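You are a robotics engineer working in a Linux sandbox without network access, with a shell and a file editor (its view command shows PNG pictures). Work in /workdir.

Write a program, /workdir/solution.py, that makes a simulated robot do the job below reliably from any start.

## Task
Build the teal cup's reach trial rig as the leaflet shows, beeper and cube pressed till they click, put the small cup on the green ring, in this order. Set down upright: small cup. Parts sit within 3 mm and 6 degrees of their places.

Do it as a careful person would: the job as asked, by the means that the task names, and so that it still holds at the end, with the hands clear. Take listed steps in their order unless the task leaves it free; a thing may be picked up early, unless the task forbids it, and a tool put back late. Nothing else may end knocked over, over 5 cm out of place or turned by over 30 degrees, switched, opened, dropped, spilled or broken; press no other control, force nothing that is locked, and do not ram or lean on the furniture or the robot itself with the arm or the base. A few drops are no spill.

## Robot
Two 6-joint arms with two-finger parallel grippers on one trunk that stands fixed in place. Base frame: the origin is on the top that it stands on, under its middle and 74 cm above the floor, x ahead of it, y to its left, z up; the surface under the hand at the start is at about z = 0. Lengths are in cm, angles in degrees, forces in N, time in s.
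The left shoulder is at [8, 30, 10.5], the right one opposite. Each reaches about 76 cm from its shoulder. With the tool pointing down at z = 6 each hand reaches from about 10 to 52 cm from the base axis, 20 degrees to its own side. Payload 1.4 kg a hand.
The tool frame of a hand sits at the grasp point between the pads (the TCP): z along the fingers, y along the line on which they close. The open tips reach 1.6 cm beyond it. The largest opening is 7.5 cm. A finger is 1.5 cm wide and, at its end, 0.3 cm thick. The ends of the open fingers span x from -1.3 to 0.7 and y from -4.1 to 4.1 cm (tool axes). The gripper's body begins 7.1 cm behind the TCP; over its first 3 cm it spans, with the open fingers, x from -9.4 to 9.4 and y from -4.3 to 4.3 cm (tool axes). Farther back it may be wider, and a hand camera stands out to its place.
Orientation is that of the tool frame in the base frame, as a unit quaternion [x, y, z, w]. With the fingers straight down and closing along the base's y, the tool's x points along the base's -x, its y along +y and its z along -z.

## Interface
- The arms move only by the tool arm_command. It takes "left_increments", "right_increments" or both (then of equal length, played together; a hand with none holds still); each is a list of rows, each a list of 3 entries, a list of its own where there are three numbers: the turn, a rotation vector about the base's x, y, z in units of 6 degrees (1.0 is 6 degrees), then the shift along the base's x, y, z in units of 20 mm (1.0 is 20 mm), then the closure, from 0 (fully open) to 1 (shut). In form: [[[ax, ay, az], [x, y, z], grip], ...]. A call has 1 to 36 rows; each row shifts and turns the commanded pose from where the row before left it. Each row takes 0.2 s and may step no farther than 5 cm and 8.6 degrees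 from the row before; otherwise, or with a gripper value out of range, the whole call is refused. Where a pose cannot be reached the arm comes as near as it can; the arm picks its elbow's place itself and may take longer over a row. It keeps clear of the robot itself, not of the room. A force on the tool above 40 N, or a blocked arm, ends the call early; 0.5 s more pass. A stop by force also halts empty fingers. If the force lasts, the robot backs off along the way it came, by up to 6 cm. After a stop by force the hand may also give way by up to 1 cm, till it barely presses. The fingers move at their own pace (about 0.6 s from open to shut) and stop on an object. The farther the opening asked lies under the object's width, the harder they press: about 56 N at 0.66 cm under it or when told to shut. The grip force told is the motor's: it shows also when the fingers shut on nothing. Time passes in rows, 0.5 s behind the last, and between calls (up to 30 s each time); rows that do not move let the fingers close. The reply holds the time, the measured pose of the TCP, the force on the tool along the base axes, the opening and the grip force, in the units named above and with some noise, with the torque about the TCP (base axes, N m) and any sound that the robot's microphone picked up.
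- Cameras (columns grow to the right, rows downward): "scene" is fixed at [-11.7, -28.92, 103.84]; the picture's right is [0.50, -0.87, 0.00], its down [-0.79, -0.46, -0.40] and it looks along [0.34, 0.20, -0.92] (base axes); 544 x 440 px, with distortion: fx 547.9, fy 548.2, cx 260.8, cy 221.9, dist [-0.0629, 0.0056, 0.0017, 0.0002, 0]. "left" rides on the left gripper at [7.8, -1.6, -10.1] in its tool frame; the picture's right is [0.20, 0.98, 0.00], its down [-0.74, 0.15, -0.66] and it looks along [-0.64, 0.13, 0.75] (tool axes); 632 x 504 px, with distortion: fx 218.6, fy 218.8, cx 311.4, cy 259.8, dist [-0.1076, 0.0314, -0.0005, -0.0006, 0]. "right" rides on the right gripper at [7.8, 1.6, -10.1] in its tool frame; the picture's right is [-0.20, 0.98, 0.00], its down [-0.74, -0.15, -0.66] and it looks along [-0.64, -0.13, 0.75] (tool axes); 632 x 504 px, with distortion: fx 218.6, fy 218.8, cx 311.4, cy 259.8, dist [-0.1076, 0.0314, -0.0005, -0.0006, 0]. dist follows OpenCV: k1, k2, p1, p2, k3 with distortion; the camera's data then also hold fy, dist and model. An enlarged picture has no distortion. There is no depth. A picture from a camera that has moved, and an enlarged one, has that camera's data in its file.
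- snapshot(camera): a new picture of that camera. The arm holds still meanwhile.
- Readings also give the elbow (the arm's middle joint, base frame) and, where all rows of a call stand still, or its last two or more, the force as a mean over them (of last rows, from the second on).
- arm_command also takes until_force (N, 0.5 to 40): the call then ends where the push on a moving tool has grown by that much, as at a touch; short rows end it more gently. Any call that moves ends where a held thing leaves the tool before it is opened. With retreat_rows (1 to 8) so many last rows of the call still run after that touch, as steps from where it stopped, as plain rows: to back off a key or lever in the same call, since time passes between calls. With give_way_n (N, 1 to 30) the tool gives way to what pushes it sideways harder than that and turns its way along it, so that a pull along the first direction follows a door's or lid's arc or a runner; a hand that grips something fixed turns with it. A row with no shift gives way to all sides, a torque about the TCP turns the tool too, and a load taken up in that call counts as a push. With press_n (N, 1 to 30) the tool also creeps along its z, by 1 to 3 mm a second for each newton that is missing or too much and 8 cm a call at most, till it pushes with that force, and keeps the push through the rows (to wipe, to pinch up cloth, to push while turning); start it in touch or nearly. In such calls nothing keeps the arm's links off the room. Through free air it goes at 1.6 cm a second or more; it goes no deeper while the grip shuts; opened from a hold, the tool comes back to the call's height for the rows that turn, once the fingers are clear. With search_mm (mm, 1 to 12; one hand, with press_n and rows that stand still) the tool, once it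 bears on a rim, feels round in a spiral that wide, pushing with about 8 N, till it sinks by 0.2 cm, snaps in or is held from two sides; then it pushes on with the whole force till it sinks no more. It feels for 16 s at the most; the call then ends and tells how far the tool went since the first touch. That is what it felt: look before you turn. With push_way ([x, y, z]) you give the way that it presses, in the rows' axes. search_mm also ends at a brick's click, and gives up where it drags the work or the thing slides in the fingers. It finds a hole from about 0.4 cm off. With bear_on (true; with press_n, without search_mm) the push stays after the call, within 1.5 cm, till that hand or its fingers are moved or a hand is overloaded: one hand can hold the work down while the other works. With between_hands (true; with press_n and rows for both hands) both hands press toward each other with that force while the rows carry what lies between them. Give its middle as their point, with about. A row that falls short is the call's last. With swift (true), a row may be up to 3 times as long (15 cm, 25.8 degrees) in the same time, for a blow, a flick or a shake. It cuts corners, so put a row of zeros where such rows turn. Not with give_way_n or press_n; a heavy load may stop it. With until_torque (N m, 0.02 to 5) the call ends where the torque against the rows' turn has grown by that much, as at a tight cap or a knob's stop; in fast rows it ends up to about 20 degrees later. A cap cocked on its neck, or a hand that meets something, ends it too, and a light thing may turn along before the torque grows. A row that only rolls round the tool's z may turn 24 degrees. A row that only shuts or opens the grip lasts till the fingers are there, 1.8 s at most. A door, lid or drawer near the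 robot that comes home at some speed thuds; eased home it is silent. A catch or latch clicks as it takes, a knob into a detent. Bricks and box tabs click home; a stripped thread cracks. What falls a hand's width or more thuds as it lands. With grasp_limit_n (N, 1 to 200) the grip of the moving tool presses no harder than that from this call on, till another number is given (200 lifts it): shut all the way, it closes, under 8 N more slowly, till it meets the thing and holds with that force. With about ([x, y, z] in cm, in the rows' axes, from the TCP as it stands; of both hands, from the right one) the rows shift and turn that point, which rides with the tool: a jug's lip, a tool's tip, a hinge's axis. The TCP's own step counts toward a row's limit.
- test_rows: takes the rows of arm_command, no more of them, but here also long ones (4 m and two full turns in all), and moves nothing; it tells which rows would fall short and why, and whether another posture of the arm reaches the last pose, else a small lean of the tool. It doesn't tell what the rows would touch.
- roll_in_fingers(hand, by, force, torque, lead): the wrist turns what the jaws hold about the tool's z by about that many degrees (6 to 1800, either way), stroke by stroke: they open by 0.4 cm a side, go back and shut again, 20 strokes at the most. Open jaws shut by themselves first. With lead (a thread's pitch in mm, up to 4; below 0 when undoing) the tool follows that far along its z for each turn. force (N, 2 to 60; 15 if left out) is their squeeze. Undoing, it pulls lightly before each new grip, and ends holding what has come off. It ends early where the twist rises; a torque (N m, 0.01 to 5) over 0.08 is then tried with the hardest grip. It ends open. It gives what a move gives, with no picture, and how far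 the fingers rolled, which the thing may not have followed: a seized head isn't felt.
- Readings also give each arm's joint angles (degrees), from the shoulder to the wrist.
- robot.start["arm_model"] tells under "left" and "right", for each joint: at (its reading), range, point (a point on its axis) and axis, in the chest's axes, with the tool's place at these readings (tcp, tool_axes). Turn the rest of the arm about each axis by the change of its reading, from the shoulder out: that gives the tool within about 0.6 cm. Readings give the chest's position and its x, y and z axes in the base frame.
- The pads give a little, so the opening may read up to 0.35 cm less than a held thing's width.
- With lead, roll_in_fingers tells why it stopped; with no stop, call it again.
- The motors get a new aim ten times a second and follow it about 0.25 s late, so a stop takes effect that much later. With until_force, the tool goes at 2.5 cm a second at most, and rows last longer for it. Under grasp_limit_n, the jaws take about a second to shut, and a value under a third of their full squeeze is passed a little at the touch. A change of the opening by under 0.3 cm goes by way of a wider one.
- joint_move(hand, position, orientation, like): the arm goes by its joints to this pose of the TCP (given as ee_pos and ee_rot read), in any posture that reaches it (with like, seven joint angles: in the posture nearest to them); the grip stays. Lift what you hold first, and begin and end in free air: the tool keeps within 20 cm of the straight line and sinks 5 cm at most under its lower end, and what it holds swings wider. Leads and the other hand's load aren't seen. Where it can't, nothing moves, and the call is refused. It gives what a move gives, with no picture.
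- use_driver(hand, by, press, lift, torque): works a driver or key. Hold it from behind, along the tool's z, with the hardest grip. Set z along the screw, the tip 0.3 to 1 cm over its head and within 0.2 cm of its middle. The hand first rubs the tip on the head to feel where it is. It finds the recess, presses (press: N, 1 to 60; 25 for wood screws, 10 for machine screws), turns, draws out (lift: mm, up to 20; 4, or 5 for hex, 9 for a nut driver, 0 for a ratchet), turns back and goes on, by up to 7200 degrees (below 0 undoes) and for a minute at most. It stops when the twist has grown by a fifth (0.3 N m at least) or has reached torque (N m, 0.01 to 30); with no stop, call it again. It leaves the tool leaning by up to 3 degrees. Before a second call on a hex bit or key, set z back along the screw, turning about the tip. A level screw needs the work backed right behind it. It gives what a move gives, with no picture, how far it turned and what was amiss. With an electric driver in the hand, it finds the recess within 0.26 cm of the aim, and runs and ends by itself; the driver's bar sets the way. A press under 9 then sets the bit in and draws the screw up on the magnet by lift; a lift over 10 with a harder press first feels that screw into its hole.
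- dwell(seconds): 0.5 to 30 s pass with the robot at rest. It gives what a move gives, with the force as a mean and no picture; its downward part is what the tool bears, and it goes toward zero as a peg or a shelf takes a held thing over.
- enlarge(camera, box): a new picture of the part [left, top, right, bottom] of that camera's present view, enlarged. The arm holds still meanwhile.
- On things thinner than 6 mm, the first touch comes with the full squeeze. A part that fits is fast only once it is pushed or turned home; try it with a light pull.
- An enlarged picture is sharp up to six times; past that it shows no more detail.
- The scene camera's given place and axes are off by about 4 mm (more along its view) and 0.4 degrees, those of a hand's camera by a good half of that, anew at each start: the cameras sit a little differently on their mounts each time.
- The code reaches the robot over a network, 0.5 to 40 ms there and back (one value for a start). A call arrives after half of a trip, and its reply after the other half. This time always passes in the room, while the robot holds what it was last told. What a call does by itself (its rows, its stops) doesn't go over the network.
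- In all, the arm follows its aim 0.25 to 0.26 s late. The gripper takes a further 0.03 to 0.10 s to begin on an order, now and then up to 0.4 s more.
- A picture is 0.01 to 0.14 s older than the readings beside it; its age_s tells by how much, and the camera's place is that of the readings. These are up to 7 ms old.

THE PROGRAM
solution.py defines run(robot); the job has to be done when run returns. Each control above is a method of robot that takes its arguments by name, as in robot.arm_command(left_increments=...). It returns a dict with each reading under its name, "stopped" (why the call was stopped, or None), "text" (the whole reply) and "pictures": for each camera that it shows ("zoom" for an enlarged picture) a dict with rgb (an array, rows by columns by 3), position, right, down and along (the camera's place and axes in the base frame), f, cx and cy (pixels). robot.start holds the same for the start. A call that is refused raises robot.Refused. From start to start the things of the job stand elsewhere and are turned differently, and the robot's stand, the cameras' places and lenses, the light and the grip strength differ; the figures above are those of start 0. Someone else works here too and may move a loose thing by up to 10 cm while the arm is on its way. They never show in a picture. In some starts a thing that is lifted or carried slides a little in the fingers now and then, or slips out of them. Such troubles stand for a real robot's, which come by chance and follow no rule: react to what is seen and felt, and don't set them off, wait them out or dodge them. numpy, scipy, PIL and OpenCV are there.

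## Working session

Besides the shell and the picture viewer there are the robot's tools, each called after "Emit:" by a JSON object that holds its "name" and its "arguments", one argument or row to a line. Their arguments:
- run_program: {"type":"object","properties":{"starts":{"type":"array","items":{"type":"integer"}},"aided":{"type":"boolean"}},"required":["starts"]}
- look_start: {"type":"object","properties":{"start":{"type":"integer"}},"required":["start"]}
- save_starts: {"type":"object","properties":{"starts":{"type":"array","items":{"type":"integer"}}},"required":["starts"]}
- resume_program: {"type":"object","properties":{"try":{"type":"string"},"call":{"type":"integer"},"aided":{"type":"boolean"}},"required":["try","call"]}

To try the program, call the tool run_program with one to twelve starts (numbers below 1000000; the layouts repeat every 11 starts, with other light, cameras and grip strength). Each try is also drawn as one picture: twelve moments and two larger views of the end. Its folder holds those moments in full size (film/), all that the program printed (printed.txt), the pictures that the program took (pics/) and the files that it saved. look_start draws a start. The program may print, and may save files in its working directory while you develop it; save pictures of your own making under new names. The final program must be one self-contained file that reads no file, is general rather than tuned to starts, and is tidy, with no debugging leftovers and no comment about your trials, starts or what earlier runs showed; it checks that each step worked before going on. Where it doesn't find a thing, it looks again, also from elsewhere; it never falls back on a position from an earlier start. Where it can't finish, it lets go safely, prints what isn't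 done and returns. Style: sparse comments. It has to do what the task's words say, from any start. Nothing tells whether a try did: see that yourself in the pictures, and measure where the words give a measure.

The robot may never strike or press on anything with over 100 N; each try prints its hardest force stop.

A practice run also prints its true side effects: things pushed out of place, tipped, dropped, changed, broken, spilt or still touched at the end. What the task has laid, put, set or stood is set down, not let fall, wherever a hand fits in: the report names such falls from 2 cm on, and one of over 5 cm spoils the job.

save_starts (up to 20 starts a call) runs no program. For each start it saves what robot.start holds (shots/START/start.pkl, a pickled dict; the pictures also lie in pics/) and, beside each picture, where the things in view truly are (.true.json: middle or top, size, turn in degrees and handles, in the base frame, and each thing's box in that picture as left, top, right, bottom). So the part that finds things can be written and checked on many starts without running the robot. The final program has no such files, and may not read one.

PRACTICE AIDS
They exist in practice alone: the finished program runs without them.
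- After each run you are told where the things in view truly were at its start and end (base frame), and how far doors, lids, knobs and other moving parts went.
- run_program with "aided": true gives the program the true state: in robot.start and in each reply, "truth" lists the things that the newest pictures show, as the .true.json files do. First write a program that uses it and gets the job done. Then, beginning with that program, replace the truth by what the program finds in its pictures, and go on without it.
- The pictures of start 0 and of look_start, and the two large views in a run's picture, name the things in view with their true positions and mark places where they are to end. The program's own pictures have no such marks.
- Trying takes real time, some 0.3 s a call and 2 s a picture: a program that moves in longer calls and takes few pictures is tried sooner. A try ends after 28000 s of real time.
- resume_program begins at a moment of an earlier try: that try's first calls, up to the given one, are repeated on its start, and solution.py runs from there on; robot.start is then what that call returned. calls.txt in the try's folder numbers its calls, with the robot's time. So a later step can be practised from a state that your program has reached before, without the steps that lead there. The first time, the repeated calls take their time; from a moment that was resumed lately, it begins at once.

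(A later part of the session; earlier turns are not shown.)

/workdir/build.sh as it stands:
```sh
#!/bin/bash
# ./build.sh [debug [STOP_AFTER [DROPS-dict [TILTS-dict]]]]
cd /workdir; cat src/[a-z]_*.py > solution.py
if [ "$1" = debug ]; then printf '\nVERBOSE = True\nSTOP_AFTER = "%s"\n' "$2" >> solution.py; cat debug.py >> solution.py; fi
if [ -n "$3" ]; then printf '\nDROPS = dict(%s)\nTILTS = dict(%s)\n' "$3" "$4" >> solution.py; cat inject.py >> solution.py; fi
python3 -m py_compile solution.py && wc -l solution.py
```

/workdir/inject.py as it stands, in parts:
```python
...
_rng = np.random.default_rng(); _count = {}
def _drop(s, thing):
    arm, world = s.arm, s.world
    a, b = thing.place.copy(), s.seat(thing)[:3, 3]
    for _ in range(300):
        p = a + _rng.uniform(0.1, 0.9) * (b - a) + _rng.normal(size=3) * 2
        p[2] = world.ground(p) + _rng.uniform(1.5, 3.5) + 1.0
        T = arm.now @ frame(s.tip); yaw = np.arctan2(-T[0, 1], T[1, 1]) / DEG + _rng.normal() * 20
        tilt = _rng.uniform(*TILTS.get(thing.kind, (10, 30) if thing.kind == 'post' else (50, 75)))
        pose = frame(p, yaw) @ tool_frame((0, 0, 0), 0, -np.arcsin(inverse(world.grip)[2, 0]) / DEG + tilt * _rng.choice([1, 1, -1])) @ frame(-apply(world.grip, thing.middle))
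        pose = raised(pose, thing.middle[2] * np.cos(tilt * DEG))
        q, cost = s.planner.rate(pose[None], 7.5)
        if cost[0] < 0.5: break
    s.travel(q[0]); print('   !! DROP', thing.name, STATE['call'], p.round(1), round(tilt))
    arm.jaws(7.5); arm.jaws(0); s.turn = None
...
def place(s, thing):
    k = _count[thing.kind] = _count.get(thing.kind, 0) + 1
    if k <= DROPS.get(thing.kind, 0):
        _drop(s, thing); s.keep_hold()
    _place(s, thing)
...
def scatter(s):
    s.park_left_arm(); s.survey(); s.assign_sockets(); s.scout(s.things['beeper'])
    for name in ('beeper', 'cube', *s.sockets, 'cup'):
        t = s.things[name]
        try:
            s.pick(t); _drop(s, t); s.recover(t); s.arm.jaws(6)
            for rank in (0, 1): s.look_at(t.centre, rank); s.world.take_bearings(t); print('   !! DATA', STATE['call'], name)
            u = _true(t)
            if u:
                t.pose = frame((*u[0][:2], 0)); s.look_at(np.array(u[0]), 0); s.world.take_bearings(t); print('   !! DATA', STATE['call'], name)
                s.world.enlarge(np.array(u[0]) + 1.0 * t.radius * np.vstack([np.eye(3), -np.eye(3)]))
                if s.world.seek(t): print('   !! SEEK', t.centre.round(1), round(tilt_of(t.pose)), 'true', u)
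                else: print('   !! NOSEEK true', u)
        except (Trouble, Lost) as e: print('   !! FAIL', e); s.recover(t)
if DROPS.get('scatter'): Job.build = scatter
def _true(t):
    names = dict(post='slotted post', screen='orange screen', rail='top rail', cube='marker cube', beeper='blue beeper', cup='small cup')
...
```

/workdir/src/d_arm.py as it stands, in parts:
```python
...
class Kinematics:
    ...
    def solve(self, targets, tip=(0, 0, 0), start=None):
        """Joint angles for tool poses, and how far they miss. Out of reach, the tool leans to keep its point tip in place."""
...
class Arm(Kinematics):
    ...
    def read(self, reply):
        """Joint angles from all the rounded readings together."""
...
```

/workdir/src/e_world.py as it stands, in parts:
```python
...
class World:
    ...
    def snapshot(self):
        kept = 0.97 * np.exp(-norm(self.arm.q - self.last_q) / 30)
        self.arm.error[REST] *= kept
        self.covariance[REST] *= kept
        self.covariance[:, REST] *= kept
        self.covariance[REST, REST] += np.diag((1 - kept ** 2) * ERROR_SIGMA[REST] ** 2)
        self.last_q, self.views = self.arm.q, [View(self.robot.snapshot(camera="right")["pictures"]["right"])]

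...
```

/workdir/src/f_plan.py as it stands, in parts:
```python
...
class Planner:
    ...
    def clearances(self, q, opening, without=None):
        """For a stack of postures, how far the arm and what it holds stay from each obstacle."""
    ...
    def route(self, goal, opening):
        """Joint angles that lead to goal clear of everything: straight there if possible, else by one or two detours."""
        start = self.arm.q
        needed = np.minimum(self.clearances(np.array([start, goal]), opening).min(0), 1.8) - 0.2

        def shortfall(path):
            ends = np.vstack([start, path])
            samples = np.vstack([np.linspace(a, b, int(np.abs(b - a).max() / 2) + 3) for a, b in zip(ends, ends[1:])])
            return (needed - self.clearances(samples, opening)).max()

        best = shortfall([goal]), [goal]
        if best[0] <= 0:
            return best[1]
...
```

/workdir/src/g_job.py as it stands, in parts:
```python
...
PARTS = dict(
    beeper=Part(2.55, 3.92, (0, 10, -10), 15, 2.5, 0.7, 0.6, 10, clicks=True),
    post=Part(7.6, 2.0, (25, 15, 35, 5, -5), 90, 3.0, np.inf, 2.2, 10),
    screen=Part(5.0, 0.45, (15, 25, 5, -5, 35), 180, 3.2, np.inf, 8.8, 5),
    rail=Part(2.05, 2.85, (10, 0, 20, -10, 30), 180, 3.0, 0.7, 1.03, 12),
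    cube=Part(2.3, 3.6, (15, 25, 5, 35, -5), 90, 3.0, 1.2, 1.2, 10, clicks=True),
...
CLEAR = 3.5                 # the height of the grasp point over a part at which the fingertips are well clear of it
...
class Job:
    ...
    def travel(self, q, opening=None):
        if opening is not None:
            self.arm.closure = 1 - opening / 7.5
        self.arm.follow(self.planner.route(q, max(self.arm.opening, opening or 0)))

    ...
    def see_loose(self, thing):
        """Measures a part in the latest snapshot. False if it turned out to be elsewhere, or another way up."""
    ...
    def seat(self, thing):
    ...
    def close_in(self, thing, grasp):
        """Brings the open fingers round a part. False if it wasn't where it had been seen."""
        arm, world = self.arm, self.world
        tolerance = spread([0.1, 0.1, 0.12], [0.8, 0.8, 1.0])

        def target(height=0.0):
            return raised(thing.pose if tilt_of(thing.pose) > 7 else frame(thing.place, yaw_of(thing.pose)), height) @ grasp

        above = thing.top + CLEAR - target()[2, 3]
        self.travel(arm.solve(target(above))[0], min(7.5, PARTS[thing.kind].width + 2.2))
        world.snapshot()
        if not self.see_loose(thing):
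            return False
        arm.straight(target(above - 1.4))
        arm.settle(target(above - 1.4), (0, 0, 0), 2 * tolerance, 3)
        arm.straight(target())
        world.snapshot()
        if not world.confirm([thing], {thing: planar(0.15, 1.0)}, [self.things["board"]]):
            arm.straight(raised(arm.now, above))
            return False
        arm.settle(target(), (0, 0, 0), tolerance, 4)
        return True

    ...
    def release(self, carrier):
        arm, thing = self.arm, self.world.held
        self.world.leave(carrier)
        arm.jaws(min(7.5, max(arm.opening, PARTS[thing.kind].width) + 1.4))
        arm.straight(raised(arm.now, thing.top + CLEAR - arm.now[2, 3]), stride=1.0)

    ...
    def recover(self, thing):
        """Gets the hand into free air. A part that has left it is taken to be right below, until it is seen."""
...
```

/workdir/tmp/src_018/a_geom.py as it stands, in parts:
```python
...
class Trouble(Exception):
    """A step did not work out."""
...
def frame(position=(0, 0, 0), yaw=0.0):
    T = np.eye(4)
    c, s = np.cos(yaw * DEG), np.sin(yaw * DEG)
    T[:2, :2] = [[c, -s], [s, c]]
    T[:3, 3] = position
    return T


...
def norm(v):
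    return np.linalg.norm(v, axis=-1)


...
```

Emit:
{"name": "run_program", "arguments": {
  "starts": [1,2,4,5,6,7],
  "aided": true
}}

```text
start 1: the program ran to its end; ended at 109 s after 39 calls; force stops 0; side effects: trial cube is still touched; picture: runs/022_start1/film.png
truly, at the start (base frame, cm): trial base middle [23.2, -21.1, 1.8], turned -74.0 degrees; slotted post middle [29.8, 17.3, 6.3], turned -86.0 degrees; slotted post middle [30.2, 10.8, 6.3], turned -86.0 degrees; orange screen middle [36.9, 9.3, 4.6], turned -86.0 degrees; top rail middle [23.3, 9.3, 2.3], turned -86.0 degrees; marker cube middle [30.6, 5.3, 2.6], turned -86.0 degrees; blue beeper middle [31.1, -1.2, 2.0], turned -86.0 degrees; small cup middle [20.4, -47.5, 4.1], turned -128.0 degrees; green ring top [21.9, -25.7, 1.4], turned -74.0 degrees; yellow wooden block middle [33.0, 29.0, 2.0], turned -76.0 degrees; red tomato tub middle [43.0, -43.1, 4.1], turned -16.0 degrees; blue wooden block middle [28.0, 40.0, 2.0], turned -93.0 degrees; trial rig leaflet middle [53.0, 16.5, 13.3], turned -90.0 degrees; microphone mute button middle [50.6, -16.0, 4.3], slid to -0.0 (shut 0.0, open 0.2); microphone middle [47.5, -14.4, 2.8], turned -26.0 degrees; red wooden block middle [23.0, 32.0, 2.0], turned -110.0 degrees
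truly, at the end (base frame, cm): trial base middle [23.2, -21.1, 1.8], turned -74.0 degrees; slotted post middle [29.8, 17.3, 6.3], turned -86.0 degrees; slotted post middle [30.2, 10.8, 6.3], turned -86.0 degrees; orange screen middle [36.9, 9.3, 4.6], turned -86.0 degrees; top rail middle [23.3, 9.3, 2.3], turned -86.0 degrees; marker cube middle [30.6, 5.3, 8.1], turned -86.0 degrees; blue beeper middle [22.0, -11.2, 2.6], turned -85.0 degrees; small cup middle [20.4, -47.5, 4.1], turned -128.0 degrees; plywood parts board middle [29.9, 8.7, 1.2], turned -86.0 degrees; blue wooden block middle [28.0, 40.0, 2.0], turned -93.0 degrees; green wooden block middle [22.0, 50.0, 2.0], turned -59.0 degrees; foam windscreen middle [42.0, -11.7, 3.7], turned -26.0 degrees; yellow corn tub middle [23.0, 62.0, 2.8], turned -60.0 degrees; cereal bowl middle [52.0, 47.0, 3.4], turned -90.0 degrees; yellow wooden block middle [33.0, 29.0, 2.0], turned -76.0 degrees; red wooden block middle [23.0, 32.0, 2.0], turned -110.0 degrees
truly, parts that move: microphone mute button slides from 0 (shut) to 2 (open) mm: -0 at the start, -0 to -0 on the way, -0 at the end
ValueError('matmul: Input operand 1 does not have enough dimensions (has 0, gufunc core with signature (n?,k),(k,m?)->(n?,m?) requires 1)')    !! DROP beeper 16 [ 23.  -14.1   4.6] 54
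   !! recover beeper 18
   !! look_at 21
   !! DATA 23 beeper
   !! look_at 23
   !! DATA 25 beeper
   !! look_at 25
   !! DATA 27 beeper
   !! SEEK [ 22.7 -11.4   2.7] 1 true ([22.0, -11.2, 2.6], -85.0, 0)
   !! FAIL no clear way was found for the arm
   !! recover cube 38

start 2: the program ran to its end; ended at 103 s after 45 calls; force stops 0; side effects: trial cube is still touched; picture: runs/022_start2/film.png
truly, at the start (base frame, cm): trial base middle [23.6, -18.4, 1.8], turned -75.0 degrees; slotted post middle [29.6, 17.6, 6.3], turned -95.0 degrees; slotted post middle [29.0, 11.2, 6.3], turned -95.0 degrees; orange screen middle [35.3, 8.6, 4.6], turned -95.0 degrees; top rail middle [22.0, 10.7, 2.3], turned -95.0 degrees; marker cube middle [28.6, 5.7, 2.6], turned -95.0 degrees; blue beeper middle [28.0, -0.8, 2.0], turned -95.0 degrees; small cup middle [27.7, -41.5, 4.1], turned -96.0 degrees; green ring top [22.2, -22.9, 1.4], turned -75.0 degrees; yellow wooden block middle [33.0, 29.0, 2.0], turned -76.0 degrees; blue wooden block middle [28.0, 40.0, 2.0], turned -93.0 degrees; trial rig leaflet middle [53.0, 16.5, 13.3], turned -90.0 degrees; microphone mute button middle [50.6, -16.0, 4.3], slid to -0.0 (shut 0.0, open 0.2); microphone middle [47.5, -14.4, 2.8], turned -26.0 degrees; red wooden block middle [23.0, 32.0, 2.0], turned -110.0 degrees; foam windscreen middle [42.0, -11.7, 3.7], turned -26.0 degrees
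truly, at the end (base frame, cm): trial base middle [23.6, -18.4, 1.8], turned -75.0 degrees; slotted post middle [29.6, 17.6, 6.3], turned -95.0 degrees; slotted post middle [29.1, 12.7, 6.4], turned -95.0 degrees; orange screen middle [35.3, 8.6, 4.6], turned -95.0 degrees; top rail middle [22.0, 10.7, 2.3], turned -95.0 degrees; marker cube middle [28.7, 8.7, 10.0], turned -91.0 degrees; blue beeper middle [18.5, -5.1, 1.2], turned -94.0 degrees; small cup middle [27.7, -41.5, 4.1], turned -96.0 degrees; green ring top [22.2, -22.9, 1.4], turned -75.0 degrees; plywood parts board middle [28.4, 9.2, 1.2], turned -95.0 degrees; blue wooden block middle [28.0, 40.0, 2.0], turned -93.0 degrees; green wooden block middle [22.0, 50.0, 2.0], turned -59.0 degrees; cereal bowl middle [52.0, 47.0, 3.4], turned -90.0 degrees; yellow wooden block middle [33.0, 29.0, 2.0], turned -76.0 degrees; red wooden block middle [23.0, 32.0, 2.0], turned -110.0 degrees; trial rig leaflet middle [53.0, 16.5, 13.3], turned -90.0 degrees
truly, parts that move: microphone mute button slides from 0 (shut) to 2 (open) mm: -0 at the start, -0 to -0 on the way, -0 at the end
ValueError('matmul: Input operand 1 does not have enough dimensions (has 0, gufunc core with signature (n?,k),(k,m?)->(n?,m?) requires 1)')    !! DROP beeper 17 [20.  -7.6  4.2] 53
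   !! recover beeper 19
   !! look_at 22
   !! DATA 24 beeper
   !! look_at 24
   !! DATA 26 beeper
   !! look_at 26
   !! DATA 28 beeper
   !! SEEK [19.7 -5.1  1.3] 0 true ([18.5, -5.1, 1.2], -94.0, 0)
   !! MOVED 44 slotted post [29.6 17.6  6.3] -> [29.1 12.8  6.3] -95.0 20
   !! FAIL the arm was held up
   !! recover cube 44

start 4: the program ran to its end; ended at 82 s after 26 calls; force stops 0; side effects: trial cube is still touched; picture: runs/022_start4/film.png
truly, at the start (base frame, cm): trial base middle [24.1, -19.8, 1.8], turned -93.0 degrees; slotted post middle [27.6, 19.6, 6.3], turned -97.0 degrees; slotted post middle [26.8, 13.2, 6.3], turned -97.0 degrees; orange screen middle [33.0, 10.4, 4.6], turned -97.0 degrees; top rail middle [19.7, 13.1, 2.3], turned -97.0 degrees; marker cube middle [26.1, 7.7, 2.6], turned -97.0 degrees; blue beeper middle [25.3, 1.3, 2.0], turned -97.0 degrees; small cup middle [28.2, -44.7, 4.1], turned -133.0 degrees; green ring top [21.4, -23.6, 1.4], turned -93.0 degrees; yellow wooden block middle [33.0, 29.0, 2.0], turned -76.0 degrees; blue wooden block middle [28.0, 40.0, 2.0], turned -93.0 degrees; trial rig leaflet middle [53.0, 16.5, 13.3], turned -90.0 degrees; red tomato tub middle [45.2, -44.9, 4.1], turned -36.0 degrees; microphone mute button middle [50.6, -16.0, 4.3], slid to -0.0 (shut 0.0, open 0.2); red wooden block middle [23.0, 32.0, 2.0], turned -110.0 degrees; microphone middle [47.5, -14.4, 2.8], turned -26.0 degrees
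truly, at the end (base frame, cm): trial base middle [24.1, -19.8, 1.8], turned -93.0 degrees; slotted post middle [27.6, 19.6, 6.3], turned -97.0 degrees; slotted post middle [26.8, 13.2, 6.3], turned -97.0 degrees; orange screen middle [33.2, 10.3, 4.6], turned -97.0 degrees; top rail middle [19.8, 13.1, 2.3], turned -97.0 degrees; marker cube middle [21.2, 15.1, 7.8], turned -97.0 degrees; blue beeper middle [28.0, 2.6, 2.0], turned -100.0 degrees; small cup middle [28.2, -44.7, 4.1], turned -133.0 degrees; green ring top [21.4, -23.6, 1.4], turned -93.0 degrees; plywood parts board middle [26.1, 11.3, 1.2], turned -97.0 degrees; blue wooden block middle [28.0, 40.0, 2.0], turned -93.0 degrees; green wooden block middle [22.0, 50.0, 2.0], turned -59.0 degrees; red wooden block middle [23.0, 32.0, 2.0], turned -110.0 degrees; yellow wooden block middle [33.0, 29.0, 2.0], turned -76.0 degrees; cereal bowl middle [52.0, 47.0, 3.4], turned -90.0 degrees; grey tray middle [47.0, 73.0, 1.8], turned 0.0 degrees
truly, parts that move: microphone mute button slides from 0 (shut) to 2 (open) mm: -0 at the start, -0 to -0 on the way, -0 at the end
ValueError('matmul: Input operand 1 does not have enough dimensions (has 0, gufunc core with signature (n?,k),(k,m?)->(n?,m?) requires 1)')    !! MOVED 8 blue beeper [25.3  1.3  2. ] -> [28.   2.6  2. ] -100.0 0
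   !! FAIL the arm was held up
   !! recover beeper 12
   !! FAIL the arm was held up
   !! recover cube 25

start 5: the program ran to its end; ended at 93 s after 41 calls; force stops 0; side effects: trial cube is still touched; picture: runs/022_start5/film.png
truly, at the start (base frame, cm): trial base middle [21.8, -34.9, 1.8], turned -94.0 degrees; slotted post middle [20.3, 7.8, 6.3], turned -98.0 degrees; slotted post middle [19.4, 1.4, 6.3], turned -98.0 degrees; orange screen middle [25.5, -1.6, 4.6], turned -98.0 degrees; top rail middle [12.3, 1.4, 2.3], turned -98.0 degrees; marker cube middle [18.6, -4.1, 2.6], turned -98.0 degrees; blue beeper middle [17.6, -10.5, 2.0], turned -98.0 degrees; small cup middle [25.4, -57.1, 4.1], turned -130.0 degrees; green ring top [19.0, -38.7, 1.4], turned -94.0 degrees; foam windscreen middle [42.0, -21.7, 3.7], turned -26.0 degrees; microphone middle [47.5, -24.4, 2.8], turned -26.0 degrees; microphone mute button middle [50.6, -26.0, 4.3], slid to -0.0 (shut 0.0, open 0.2); blue wooden block middle [28.0, 30.0, 2.0], turned -93.0 degrees; yellow wooden block middle [33.0, 19.0, 2.0], turned -76.0 degrees; cereal bowl middle [52.0, 37.0, 3.4], turned -90.0 degrees; red wooden block middle [23.0, 22.0, 2.0], turned -110.0 degrees
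truly, at the end (base frame, cm): trial base middle [21.8, -34.9, 1.8], turned -94.0 degrees; slotted post middle [20.3, 7.8, 6.3], turned -98.0 degrees; slotted post middle [19.4, 1.4, 6.3], turned -98.0 degrees; orange screen middle [25.5, -1.6, 4.6], turned -98.0 degrees; top rail middle [12.3, 1.4, 2.3], turned -98.0 degrees; marker cube middle [17.3, -4.2, 9.3], turned -98.0 degrees; blue beeper middle [20.9, -12.7, 2.0], turned -93.0 degrees; small cup middle [25.4, -57.1, 4.1], turned -130.0 degrees; green ring top [19.0, -38.7, 1.4], turned -94.0 degrees; plywood parts board middle [18.6, -0.5, 1.2], turned -98.0 degrees; yellow corn tub middle [23.0, 52.0, 2.8], turned -60.0 degrees; green wooden block middle [22.0, 40.0, 2.0], turned -59.0 degrees; blue wooden block middle [28.0, 30.0, 2.0], turned -93.0 degrees; grey tray middle [47.0, 63.0, 1.8], turned 0.0 degrees; cereal bowl middle [52.0, 37.0, 3.4], turned -90.0 degrees; red wooden block middle [23.0, 22.0, 2.0], turned -110.0 degrees
truly, parts that move: microphone mute button slides from 0 (shut) to 2 (open) mm: -0 at the start, -0 to -0 on the way, -0 at the end
ValueError('matmul: Input operand 1 does not have enough dimensions (has 0, gufunc core with signature (n?,k),(k,m?)->(n?,m?) requires 1)')    !! DROP beeper 16 [ 22.2 -14.7   3.3] 50
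   !! recover beeper 18
   !! look_at 21
   !! DATA 23 beeper
   !! look_at 23
   !! DATA 25 beeper
   !! look_at 25
   !! DATA 27 beeper
   !! SEEK [ 22.4 -13.    2.2] 0 true ([20.9, -12.7, 2.0], -93.0, 0)
   !! FAIL the arm was held up
   !! recover cube 40

start 6: the program ran to its end; ended at 121 s after 40 calls; force stops 0; side effects: trial cube is still touched; picture: runs/022_start6/film.png
truly, at the start (base frame, cm): trial base middle [22.9, -18.2, 1.8], turned -93.0 degrees; slotted post middle [21.9, 17.0, 6.3], turned -88.0 degrees; slotted post middle [22.1, 10.5, 6.3], turned -88.0 degrees; orange screen middle [28.7, 8.7, 4.6], turned -88.0 degrees; top rail middle [15.2, 9.2, 2.3], turned -88.0 degrees; marker cube middle [22.3, 5.0, 2.6], turned -88.0 degrees; blue beeper middle [22.5, -1.5, 2.0], turned -88.0 degrees; small cup middle [25.3, -45.2, 4.1], turned -128.0 degrees; green ring top [20.2, -22.1, 1.4], turned -93.0 degrees; yellow wooden block middle [33.0, 29.0, 2.0], turned -76.0 degrees; blue wooden block middle [28.0, 40.0, 2.0], turned -93.0 degrees; trial rig leaflet middle [53.0, 16.5, 13.3], turned -90.0 degrees; microphone mute button middle [50.6, -16.0, 4.3], slid to -0.0 (shut 0.0, open 0.2); red wooden block middle [23.0, 32.0, 2.0], turned -110.0 degrees; microphone middle [47.5, -14.4, 2.8], turned -26.0 degrees; foam windscreen middle [42.0, -11.7, 3.7], turned -26.0 degrees
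truly, at the end (base frame, cm): trial base middle [22.9, -18.2, 1.8], turned -93.0 degrees; slotted post middle [21.9, 17.0, 6.3], turned -88.0 degrees; slotted post middle [22.1, 10.5, 6.3], turned -88.0 degrees; orange screen middle [28.7, 8.7, 4.6], turned -88.0 degrees; top rail middle [15.2, 9.2, 2.3], turned -88.0 degrees; marker cube middle [22.2, 4.8, 8.2], turned -87.0 degrees; blue beeper middle [19.3, -5.0, 1.8], turned 86.0 degrees; small cup middle [25.3, -45.2, 4.1], turned -128.0 degrees; plywood parts board middle [21.7, 8.5, 1.2], turned -88.0 degrees; blue wooden block middle [28.0, 40.0, 2.0], turned -93.0 degrees; green wooden block middle [22.0, 50.0, 2.0], turned -59.0 degrees; yellow corn tub middle [23.0, 62.0, 2.8], turned -60.0 degrees; cereal bowl middle [52.0, 47.0, 3.4], turned -90.0 degrees; red wooden block middle [23.0, 32.0, 2.0], turned -110.0 degrees; yellow wooden block middle [33.0, 29.0, 2.0], turned -76.0 degrees; foam windscreen middle [42.0, -11.7, 3.7], turned -26.0 degrees
truly, parts that move: microphone mute button slides from 0 (shut) to 2 (open) mm: -0 at the start, -0 to -0 on the way, -0 at the end
ValueError('matmul: Input operand 1 does not have enough dimensions (has 0, gufunc core with signature (n?,k),(k,m?)->(n?,m?) requires 1)')    !! DROP beeper 17 [ 20.  -10.    5.1] 55
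   !! recover beeper 19
   !! look_at 22
   !! DATA 24 beeper
   !! look_at 24
   !! DATA 26 beeper
   !! look_at 26
   !! DATA 28 beeper
   !! NOSEEK true ([19.3, -5.0, 1.8], 86.0, 161)
   !! FAIL no clear way was found for the arm
   !! recover cube 39

start 7: the program ran to its end; ended at 97 s after 39 calls; force stops 1, the hardest at 40 N; side effects: trial cube is still touched; picture: runs/022_start7/film.png
truly, at the start (base frame, cm): trial base middle [23.2, -41.6, 1.8], turned -90.0 degrees; slotted post middle [30.4, -0.7, 6.3], turned -99.0 degrees; slotted post middle [29.4, -7.1, 6.3], turned -99.0 degrees; orange screen middle [35.5, -10.0, 4.6], turned -99.0 degrees; top rail middle [22.3, -7.0, 2.3], turned -99.0 degrees; marker cube middle [28.6, -12.5, 2.6], turned -99.0 degrees; blue beeper middle [27.6, -19.0, 2.0], turned -99.0 degrees; small cup middle [26.7, -63.5, 4.1], turned -97.0 degrees; foam windscreen middle [42.0, -31.7, 3.7], turned -26.0 degrees; microphone middle [47.5, -34.4, 2.8], turned -26.0 degrees; microphone mute button middle [50.6, -36.0, 4.3], slid to -0.0 (shut 0.0, open 0.2); cereal bowl middle [52.0, 27.0, 3.4], turned -90.0 degrees; blue wooden block middle [28.0, 20.0, 2.0], turned -93.0 degrees; green wooden block middle [22.0, 30.0, 2.0], turned -59.0 degrees; yellow corn tub middle [23.0, 42.0, 2.8], turned -60.0 degrees; yellow wooden block middle [33.0, 9.0, 2.0], turned -76.0 degrees
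truly, at the end (base frame, cm): trial base middle [23.2, -41.6, 1.8], turned -90.0 degrees; slotted post middle [31.1, 0.3, 6.3], turned -97.0 degrees; slotted post middle [30.3, -6.2, 6.3], turned -97.0 degrees; orange screen middle [36.5, -9.2, 4.6], turned -97.0 degrees; top rail middle [23.0, -6.4, 2.3], turned -98.0 degrees; marker cube middle [24.0, -8.8, 10.0], turned -112.0 degrees; blue beeper middle [24.5, -22.9, 1.2], turned -112.0 degrees; small cup middle [26.7, -63.5, 4.1], turned -97.0 degrees; plywood parts board middle [29.6, -8.1, 1.2], turned -97.0 degrees; yellow corn tub middle [23.0, 42.0, 2.8], turned -60.0 degrees; grey tray middle [47.0, 53.0, 1.8], turned 0.0 degrees; yellow wooden block middle [33.0, 9.0, 2.0], turned -76.0 degrees; red wooden block middle [23.0, 12.0, 2.0], turned -110.0 degrees; green wooden block middle [22.0, 30.0, 2.0], turned -59.0 degrees; trial rig leaflet middle [53.0, -3.5, 13.3], turned -90.0 degrees; foam windscreen middle [42.0, -31.7, 3.7], turned -26.0 degrees
truly, parts that move: microphone mute button slides from 0 (shut) to 2 (open) mm: -0 at the start, -0 to -0 on the way, -0 at the end
ValueError('matmul: Input operand 1 does not have enough dimensions (has 0, gufunc core with signature (n?,k),(k,m?)->(n?,m?) requires 1)')    !! DROP beeper 16 [ 23.3 -26.2   3.6] 53
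   !! recover beeper 18
   !! look_at 21
   !! DATA 23 beeper
   !! look_at 23
   !! DATA 25 beeper
   !! look_at 25
   !! DATA 27 beeper
   !! SEEK [ 24.5 -23.4   1.6] 10 true ([24.4, -22.9, 1.6], -111.0, 13)
   !! MOVED 38 slotted post [29.4 -7.1  6.3] -> [31.1  0.3  6.3] -97.0 0
   !! MOVED 38 slotted post [31.1  0.3  6.3] -> [30.3 -6.2  6.3] -97.0 0
   !! MOVED 38 orange screen [ 35.5 -10.    4.6] -> [36.5 -9.2  4.6] -97.0 0
   !! MOVED 38 top rail [22.3 -7.   2.3] -> [23.  -6.4  2.3] -98.0 0
   !! MOVED 38 plywood parts board [28.6 -9.   1.2] -> [29.6 -8.1  1.2] -97.0 0
   !! 38 arm_command stopped in row 12 (right hand): the force on the tool
```

```bash
cd /workdir && sed -n '/== pick beeper/,/== pick cube/p' runs/022_start4/debug.txt | cut -c1-230; tail -12 runs/022_start4/debug.txt | cut -c1-200
```

```text
== pick beeper call 7 t=33.0 cpu=25
   grasp yaw 81 lean 0
   !! MOVED 8 blue beeper [25.3  1.3  2. ] -> [28.   2.6  2. ] -100.0 0
    [8] travel at [26.2   0.75  6.65] lead [ 0.31  0.47  0.43 -0.24  0.27  0.26] F [ 1.1 -0.6  0.5] w 6.11 
  fit12 [9] v1 base:0.56/48 board:0.74/29 post 1:0.00/0 post 2:0.97/18 cube:0.81/55 beeper:0.03/67 screen:0.63/7 rail:0.76/16 dcam [ 0.06 -0.06 -0.03] [-0.04  0.11  0.1 ]
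  fit13 [9] v1 base:0.56/48 board:0.74/28 post 1:0.00/0 post 2:0.97/18 cube:0.83/54 beeper:0.90/54 screen:0.64/7 rail:0.75/16 dcam [ 0.06 -0.06 -0.04] [-0.06  0.13  0.11]
  fit14 [10] v2 base:0.58/48 board:0.55/48 post 1:0.00/0 post 2:0.98/14 cube:0.71/226 beeper:0.60/248 screen:0.82/19 rail:0.74/16 dcam [ 0.06  0.01 -0.05] [-0.07  0.14  0.03]
    [11] straight at [28.7   2.13  5.41] lead [-0.28  0.9  -0.75  0.57  0.01 -0.42] F [-0.1 -0.4 -0.1] w 6.11 
    [12] straight at [28.91  3.    4.85] lead [-0.33  2.14  1.81 -0.32  1.24 -0.37] F [-0.6  1.1  8.1] w 6.1 
   !! FAIL the arm was held up
   !! recover beeper 12
    [13] straight at [28.85  3.09  7.85] lead [-0.04 -0.03 -0.67  0.53  0.21 -0.03] F [ 0.2 -1.2 -0.6] w 6.1 
== pick cube call 13 t=43.9 cpu=28
    ~~~~~~^^^
  File "solution.py", line 1747, in g
    out = f(s, *a, **k); after(s, out, pre, *a, **k); return out
  File "solution.py", line 1456, in pick
    self.put_down(self.rest, None)
    ~~~~~~~~~~~~~^^^^^^^^^^^^^^^^^
  File "solution.py", line 1500, in put_down
    above = raised(pose, PARTS[thing.kind].lift)
  File "solution.py", line 72, in raised
    return frame((0, 0, height)) @ T
           ~~~~~~~~~~~~~~~~~~~~~~^~~
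ValueError: matmul: Input operand 1 does not have enough dimensions (has 0, gufunc core with signature (n?,k),(k,m?)->(n?,m?) requires 1)
```

```bash
cd /workdir && python3 - <<'E'
p='src/g_job.py'; s=open(p).read()
s=s.replace('''        above = thing.top + CLEAR - target()[2, 3]
        self.travel(arm.solve(target(above))[0], min(7.5, PARTS[thing.kind].width + 2.2))
        world.snapshot()
        if not self.see_loose(thing):
            return False
''','''        above, expected = thing.top + CLEAR - target()[2, 3], thing.centre
        self.travel(arm.solve(target(above))[0], min(7.5, PARTS[thing.kind].width + 2.2))
        world.snapshot()
        if not self.see_loose(thing) or norm(thing.centre - expected) > 1.0:
            return False
''')
open(p,'w').write(s)
p='src/f_plan.py'; s=open(p).read()
s=s.replace('''        needed = np.minimum(self.clearances(np.array([start, goal]), opening).min(0), 1.8) - 0.2
''','''        gaps = self.clearances(np.array([start, goal]), opening)
        if gaps[1].min() < -0.5:
            raise Trouble("there is no room for the hand")
        needed = np.minimum(gaps.min(0), 1.8) - 0.2
''')
open(p,'w').write(s)
s=open('inject.py').read()
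s=s.replace("a, b = thing.place.copy(), s.seat(thing)[:3, 3]","a, b = thing.place.copy(), s.things['base'].place")
s=s.replace("_rng.uniform(0.1, 0.9) * (b - a) + _rng.normal(size=3) * 2","_rng.uniform(0.2, 1.2) * (b - a) + _rng.normal(size=3) * 3")
s=s.replace("    for name in ('beeper', 'cube', *s.sockets, 'cup'):\n        t = s.things[name]\n","    s.things['rail'].pose0 = None; _seat = s.seat; s.seat = lambda t: s.things['base'].pose @ frame((0, 0, 6)) if t.kind == 'cube' else _seat(t)\n    for name in ('beeper', 'cube', *s.sockets, 'cup'):\n        t = s.things[name]\n")
s=s.replace("print('   !! FAIL', e); s.recover(t)","\n            print('   !! FAIL', e); s.recover(t)\n            if s.world.held: s.release(None)")
s=s.replace("tilt * _rng.choice([1, 1, -1])","tilt * _rng.choice([1, -1])").replace("(50, 75)","(60, 100)")
open('inject.py','w').write(s)
E
./build.sh debug none "scatter=1"
```

```text
1858 solution.py
```

Emit:
{"name": "run_program", "arguments": {
  "starts": [1,2,5,7],
  "aided": true
}}

```text
start 1: the program ran to its end; ended at 105 s after 43 calls; force stops 0; side effects: trial beeper on the floor; picture: runs/023_start1/film.png
truly, at the start (base frame, cm): trial base middle [23.2, -21.1, 1.8], turned -74.0 degrees; slotted post middle [29.8, 17.3, 6.3], turned -86.0 degrees; slotted post middle [30.2, 10.8, 6.3], turned -86.0 degrees; orange screen middle [36.9, 9.3, 4.6], turned -86.0 degrees; top rail middle [23.3, 9.3, 2.3], turned -86.0 degrees; marker cube middle [30.6, 5.3, 2.6], turned -86.0 degrees; blue beeper middle [31.1, -1.2, 2.0], turned -86.0 degrees; small cup middle [20.4, -47.5, 4.1], turned -128.0 degrees; green ring top [21.9, -25.7, 1.4], turned -74.0 degrees; yellow wooden block middle [33.0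, 29.0, 2.0], turned -76.0 degrees; red tomato tub middle [43.0, -43.1, 4.1], turned -16.0 degrees; blue wooden block middle [28.0, 40.0, 2.0], turned -93.0 degrees; trial rig leaflet middle [53.0, 16.5, 13.3], turned -90.0 degrees; microphone mute button middle [50.6, -16.0, 4.3], slid to -0.0 (shut 0.0, open 0.2); microphone middle [47.5, -14.4, 2.8], turned -26.0 degrees; red wooden block middle [23.0, 32.0, 2.0], turned -110.0 degrees
truly, at the end (base frame, cm): trial base middle [23.2, -21.1, 1.8], turned -74.0 degrees; slotted post middle [29.8, 17.3, 6.3], turned -86.0 degrees; slotted post middle [30.2, 10.8, 6.3], turned -86.0 degrees; orange screen middle [36.9, 9.3, 4.6], turned -86.0 degrees; top rail middle [23.3, 9.3, 2.3], turned -86.0 degrees; marker cube middle [21.9, -20.7, 3.6], turned 91.0 degrees; small cup middle [20.4, -47.5, 4.1], turned -128.0 degrees; green ring top [21.9, -25.7, 1.4], turned -74.0 degrees; blue wooden block middle [28.0, 40.0, 2.0], turned -93.0 degrees; green wooden block middle [22.0, 50.0, 2.0], turned -59.0 degrees; yellow corn tub middle [23.0, 62.0, 2.8], turned -60.0 degrees; cereal bowl middle [52.0, 47.0, 3.4], turned -90.0 degrees; yellow wooden block middle [33.0, 29.0, 2.0], turned -76.0 degrees; red wooden block middle [23.0, 32.0, 2.0], turned -110.0 degrees; foam windscreen middle [42.0, -11.7, 3.7], turned -26.0 degrees; grey tray middle [47.0, 73.0, 1.8], turned 0.0 degrees
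truly, parts that move: microphone mute button slides from 0 (shut) to 2 (open) mm: -0 at the start, -0 to -0 on the way, -0 at the end
ValueError('matmul: Input operand 1 does not have enough dimensions (has 0, gufunc core with signature (n?,k),(k,m?)->(n?,m?) requires 1)')    !! FAIL the arm was held up
   !! recover beeper 16
   !! 18 arm_command None ['heard: thud']
   !! 20 arm_command None ['heard: thud, thud']
   !! MOVED 22 blue beeper [-63.1  60.4 -72. ] -> [-64.5  62.7 -72. ] -58.0 90
   !! DROP cube 32 [ 23.  -21.4   5.3] 68
   !! recover cube 34
   !! look_at 36
   !! DATA 38 cube
   !! look_at 38
   !! DATA 40 cube
   !! look_at 40
   !! DATA 42 cube
   !! NOSEEK true ([21.9, -20.7, 3.6], 91.0, 96)

start 2: the program ran to its end; ended at 102 s after 51 calls; force stops 0; side effects: none; picture: runs/023_start2/film.png
truly, at the start (base frame, cm): trial base middle [23.6, -18.4, 1.8], turned -75.0 degrees; slotted post middle [29.6, 17.6, 6.3], turned -95.0 degrees; slotted post middle [29.0, 11.2, 6.3], turned -95.0 degrees; orange screen middle [35.3, 8.6, 4.6], turned -95.0 degrees; top rail middle [22.0, 10.7, 2.3], turned -95.0 degrees; marker cube middle [28.6, 5.7, 2.6], turned -95.0 degrees; blue beeper middle [28.0, -0.8, 2.0], turned -95.0 degrees; small cup middle [27.7, -41.5, 4.1], turned -96.0 degrees; green ring top [22.2, -22.9, 1.4], turned -75.0 degrees; yellow wooden block middle [33.0, 29.0, 2.0], turned -76.0 degrees; blue wooden block middle [28.0, 40.0, 2.0], turned -93.0 degrees; trial rig leaflet middle [53.0, 16.5, 13.3], turned -90.0 degrees; microphone mute button middle [50.6, -16.0, 4.3], slid to -0.0 (shut 0.0, open 0.2); microphone middle [47.5, -14.4, 2.8], turned -26.0 degrees; red wooden block middle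 [23.0, 32.0, 2.0], turned -110.0 degrees; foam windscreen middle [42.0, -11.7, 3.7], turned -26.0 degrees
truly, at the end (base frame, cm): trial base middle [23.6, -18.4, 1.8], turned -75.0 degrees; slotted post middle [29.6, 17.6, 6.3], turned -95.0 degrees; slotted post middle [29.0, 11.2, 6.3], turned -95.0 degrees; orange screen middle [35.3, 8.6, 4.6], turned -95.0 degrees; top rail middle [22.0, 10.7, 2.3], turned -95.0 degrees; marker cube middle [24.3, -27.2, 3.6], turned -60.0 degrees; blue beeper middle [26.4, -15.9, 2.6], turned -90.0 degrees; small cup middle [27.7, -41.5, 4.1], turned -96.0 degrees; green ring top [22.2, -22.9, 1.4], turned -75.0 degrees; blue wooden block middle [28.0, 40.0, 2.0], turned -93.0 degrees; green wooden block middle [22.0, 50.0, 2.0], turned -59.0 degrees; cereal bowl middle [52.0, 47.0, 3.4], turned -90.0 degrees; yellow wooden block middle [33.0, 29.0, 2.0], turned -76.0 degrees; red wooden block middle [23.0, 32.0, 2.0], turned -110.0 degrees; red tomato tub middle [38.7, -47.6, 4.1], turned 22.0 degrees; foam windscreen middle [42.0, -11.7, 3.7], turned -26.0 degrees
truly, parts that move: microphone mute button slides from 0 (shut) to 2 (open) mm: -0 at the start, -0 to -0 on the way, -0 at the end
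ValueError('matmul: Input operand 1 does not have enough dimensions (has 0, gufunc core with signature (n?,k),(k,m?)->(n?,m?) requires 1)')    !! DROP beeper 17 [ 26.  -19.6   5.2] 63
   !! recover beeper 19
   !! look_at 22
   !! DATA 24 beeper
   !! look_at 24
   !! DATA 26 beeper
   !! look_at 26
   !! DATA 28 beeper
   !! SEEK [ 27.1 -16.1   2.6] 1 true ([26.4, -15.9, 2.6], -90.0, 0)
   !! DROP cube 40 [ 24.1 -28.    5.5] 66
   !! recover cube 42
   !! look_at 44
   !! DATA 46 cube
   !! look_at 46
   !! DATA 48 cube
   !! look_at 48
   !! DATA 50 cube
   !! NOSEEK true ([24.3, -27.2, 3.6], -60.0, 85)

start 5: the program ran to its end; ended at 111 s after 50 calls; force stops 0; side effects: none; picture: runs/023_start5/film.png
truly, at the start (base frame, cm): trial base middle [21.8, -34.9, 1.8], turned -94.0 degrees; slotted post middle [20.3, 7.8, 6.3], turned -98.0 degrees; slotted post middle [19.4, 1.4, 6.3], turned -98.0 degrees; orange screen middle [25.5, -1.6, 4.6], turned -98.0 degrees; top rail middle [12.3, 1.4, 2.3], turned -98.0 degrees; marker cube middle [18.6, -4.1, 2.6], turned -98.0 degrees; blue beeper middle [17.6, -10.5, 2.0], turned -98.0 degrees; small cup middle [25.4, -57.1, 4.1], turned -130.0 degrees; green ring top [19.0, -38.7, 1.4], turned -94.0 degrees; foam windscreen middle [42.0, -21.7, 3.7], turned -26.0 degrees; microphone middle [47.5, -24.4, 2.8], turned -26.0 degrees; microphone mute button middle [50.6, -26.0, 4.3], slid to -0.0 (shut 0.0, open 0.2); blue wooden block middle [28.0, 30.0, 2.0], turned -93.0 degrees; yellow wooden block middle [33.0, 19.0, 2.0], turned -76.0 degrees; cereal bowl middle [52.0, 37.0, 3.4], turned -90.0 degrees; red wooden block middle [23.0, 22.0, 2.0], turned -110.0 degrees
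truly, at the end (base frame, cm): trial base middle [21.8, -34.9, 1.8], turned -94.0 degrees; slotted post middle [20.3, 7.8, 6.3], turned -98.0 degrees; slotted post middle [19.4, 1.4, 6.3], turned -98.0 degrees; orange screen middle [25.5, -1.6, 4.6], turned -98.0 degrees; top rail middle [12.3, 1.4, 2.3], turned -98.0 degrees; marker cube middle [24.4, -37.8, 3.5], turned 11.0 degrees; blue beeper middle [21.8, -27.4, 3.3], turned -53.0 degrees; small cup middle [25.4, -57.1, 4.1], turned -130.0 degrees; green ring top [19.0, -38.7, 1.4], turned -94.0 degrees; yellow corn tub middle [23.0, 52.0, 2.8], turned -60.0 degrees; green wooden block middle [22.0, 40.0, 2.0], turned -59.0 degrees; blue wooden block middle [28.0, 30.0, 2.0], turned -93.0 degrees; cereal bowl middle [52.0, 37.0, 3.4], turned -90.0 degrees; grey tray middle [47.0, 63.0, 1.8], turned 0.0 degrees; red wooden block middle [23.0, 22.0, 2.0], turned -110.0 degrees; yellow wooden block middle [33.0, 19.0, 2.0], turned -76.0 degrees
truly, parts that move: microphone mute button slides from 0 (shut) to 2 (open) mm: -0 at the start, -0 to -0 on the way, -0 at the end
ValueError('matmul: Input operand 1 does not have enough dimensions (has 0, gufunc core with signature (n?,k),(k,m?)->(n?,m?) requires 1)')    !! DROP beeper 15 [ 21.8 -32.3   4.5] 84
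   !! recover beeper 17
   !! look_at 20
   !! DATA 22 beeper
   !! look_at 22
   !! DATA 24 beeper
   !! look_at 24
   !! DATA 26 beeper
   !! SEEK [ 22.5 -28.1   3.4] 0 true ([21.8, -27.4, 3.3], -53.0, 0)
   !! DROP cube 39 [ 23.7 -40.2   5.7] 63
   !! recover cube 41
   !! look_at 43
   !! DATA 45 cube
   !! look_at 45
   !! DATA 47 cube
   !! look_at 47
   !! DATA 49 cube
   !! NOSEEK true ([24.4, -37.8, 3.5], 11.0, 95)

start 7: the program ran to its end; ended at 225 s after 122 calls; force stops 0; side effects: small cup was let fall 4 cm into its place; picture: runs/023_start7/film.png
truly, at the start (base frame, cm): trial base middle [23.2, -41.6, 1.8], turned -90.0 degrees; slotted post middle [30.4, -0.7, 6.3], turned -99.0 degrees; slotted post middle [29.4, -7.1, 6.3], turned -99.0 degrees; orange screen middle [35.5, -10.0, 4.6], turned -99.0 degrees; top rail middle [22.3, -7.0, 2.3], turned -99.0 degrees; marker cube middle [28.6, -12.5, 2.6], turned -99.0 degrees; blue beeper middle [27.6, -19.0, 2.0], turned -99.0 degrees; small cup middle [26.7, -63.5, 4.1], turned -97.0 degrees; foam windscreen middle [42.0, -31.7, 3.7], turned -26.0 degrees; microphone middle [47.5, -34.4, 2.8], turned -26.0 degrees; microphone mute button middle [50.6, -36.0, 4.3], slid to -0.0 (shut 0.0, open 0.2); cereal bowl middle [52.0, 27.0, 3.4], turned -90.0 degrees; blue wooden block middle [28.0, 20.0, 2.0], turned -93.0 degrees; green wooden block middle [22.0, 30.0, 2.0], turned -59.0 degrees; yellow corn tub middle [23.0, 42.0, 2.8], turned -60.0 degrees; yellow wooden block middle [33.0, 9.0, 2.0], turned -76.0 degrees
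truly, at the end (base frame, cm): trial base middle [23.2, -41.6, 1.8], turned -90.0 degrees; slotted post middle [21.7, -24.6, 1.5], turned -98.0 degrees; slotted post middle [29.4, -7.1, 6.3], turned -99.0 degrees; orange screen middle [35.5, -10.0, 4.6], turned -99.0 degrees; top rail middle [22.3, -7.0, 2.3], turned -99.0 degrees; marker cube middle [28.6, -12.5, 2.6], turned -99.0 degrees; blue beeper middle [27.4, -19.1, 2.0], turned -98.0 degrees; small cup middle [26.0, -62.3, 4.1], turned -97.0 degrees; green ring top [20.7, -45.6, 1.4], turned -90.0 degrees; yellow corn tub middle [23.0, 42.0, 2.8], turned -60.0 degrees; grey tray middle [47.0, 53.0, 1.8], turned 0.0 degrees; green wooden block middle [22.0, 30.0, 2.0], turned -59.0 degrees; cereal bowl middle [52.0, 27.0, 3.4], turned -90.0 degrees; foam windscreen middle [42.0, -31.7, 3.7], turned -26.0 degrees; blue wooden block middle [28.0, 20.0, 2.0], turned -93.0 degrees; microphone middle [47.5, -34.4, 2.8], turned -26.0 degrees
truly, parts that move: microphone mute button slides from 0 (shut) to 2 (open) mm: -0 at the start, -0 to -0 on the way, -0 at the end
OK    !! FAIL there is no room for the hand
   !! recover beeper 14
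   !! FAIL the cube could not be picked up
   !! recover cube 74
   !! FAIL the arm was held up
   !! recover post 2 82
   !! DROP post 1 95 [ 21.5 -30.3   2.7] 26
   !! recover post 1 97
   !! look_at 100
   !! DATA 102 post 1
   !! look_at 102
   !! DATA 104 post 1
   !! look_at 104
   !! DATA 106 post 1
   !! SEEK [ 21.6 -24.6   1.5] 91 true ([21.7, -24.6, 1.5], -98.0, 85)
   !! FAIL there is no room for the hand
   !! recover cup 118
Not in place: post 1, post 2, cube, beeper, screen, rail, cup
```

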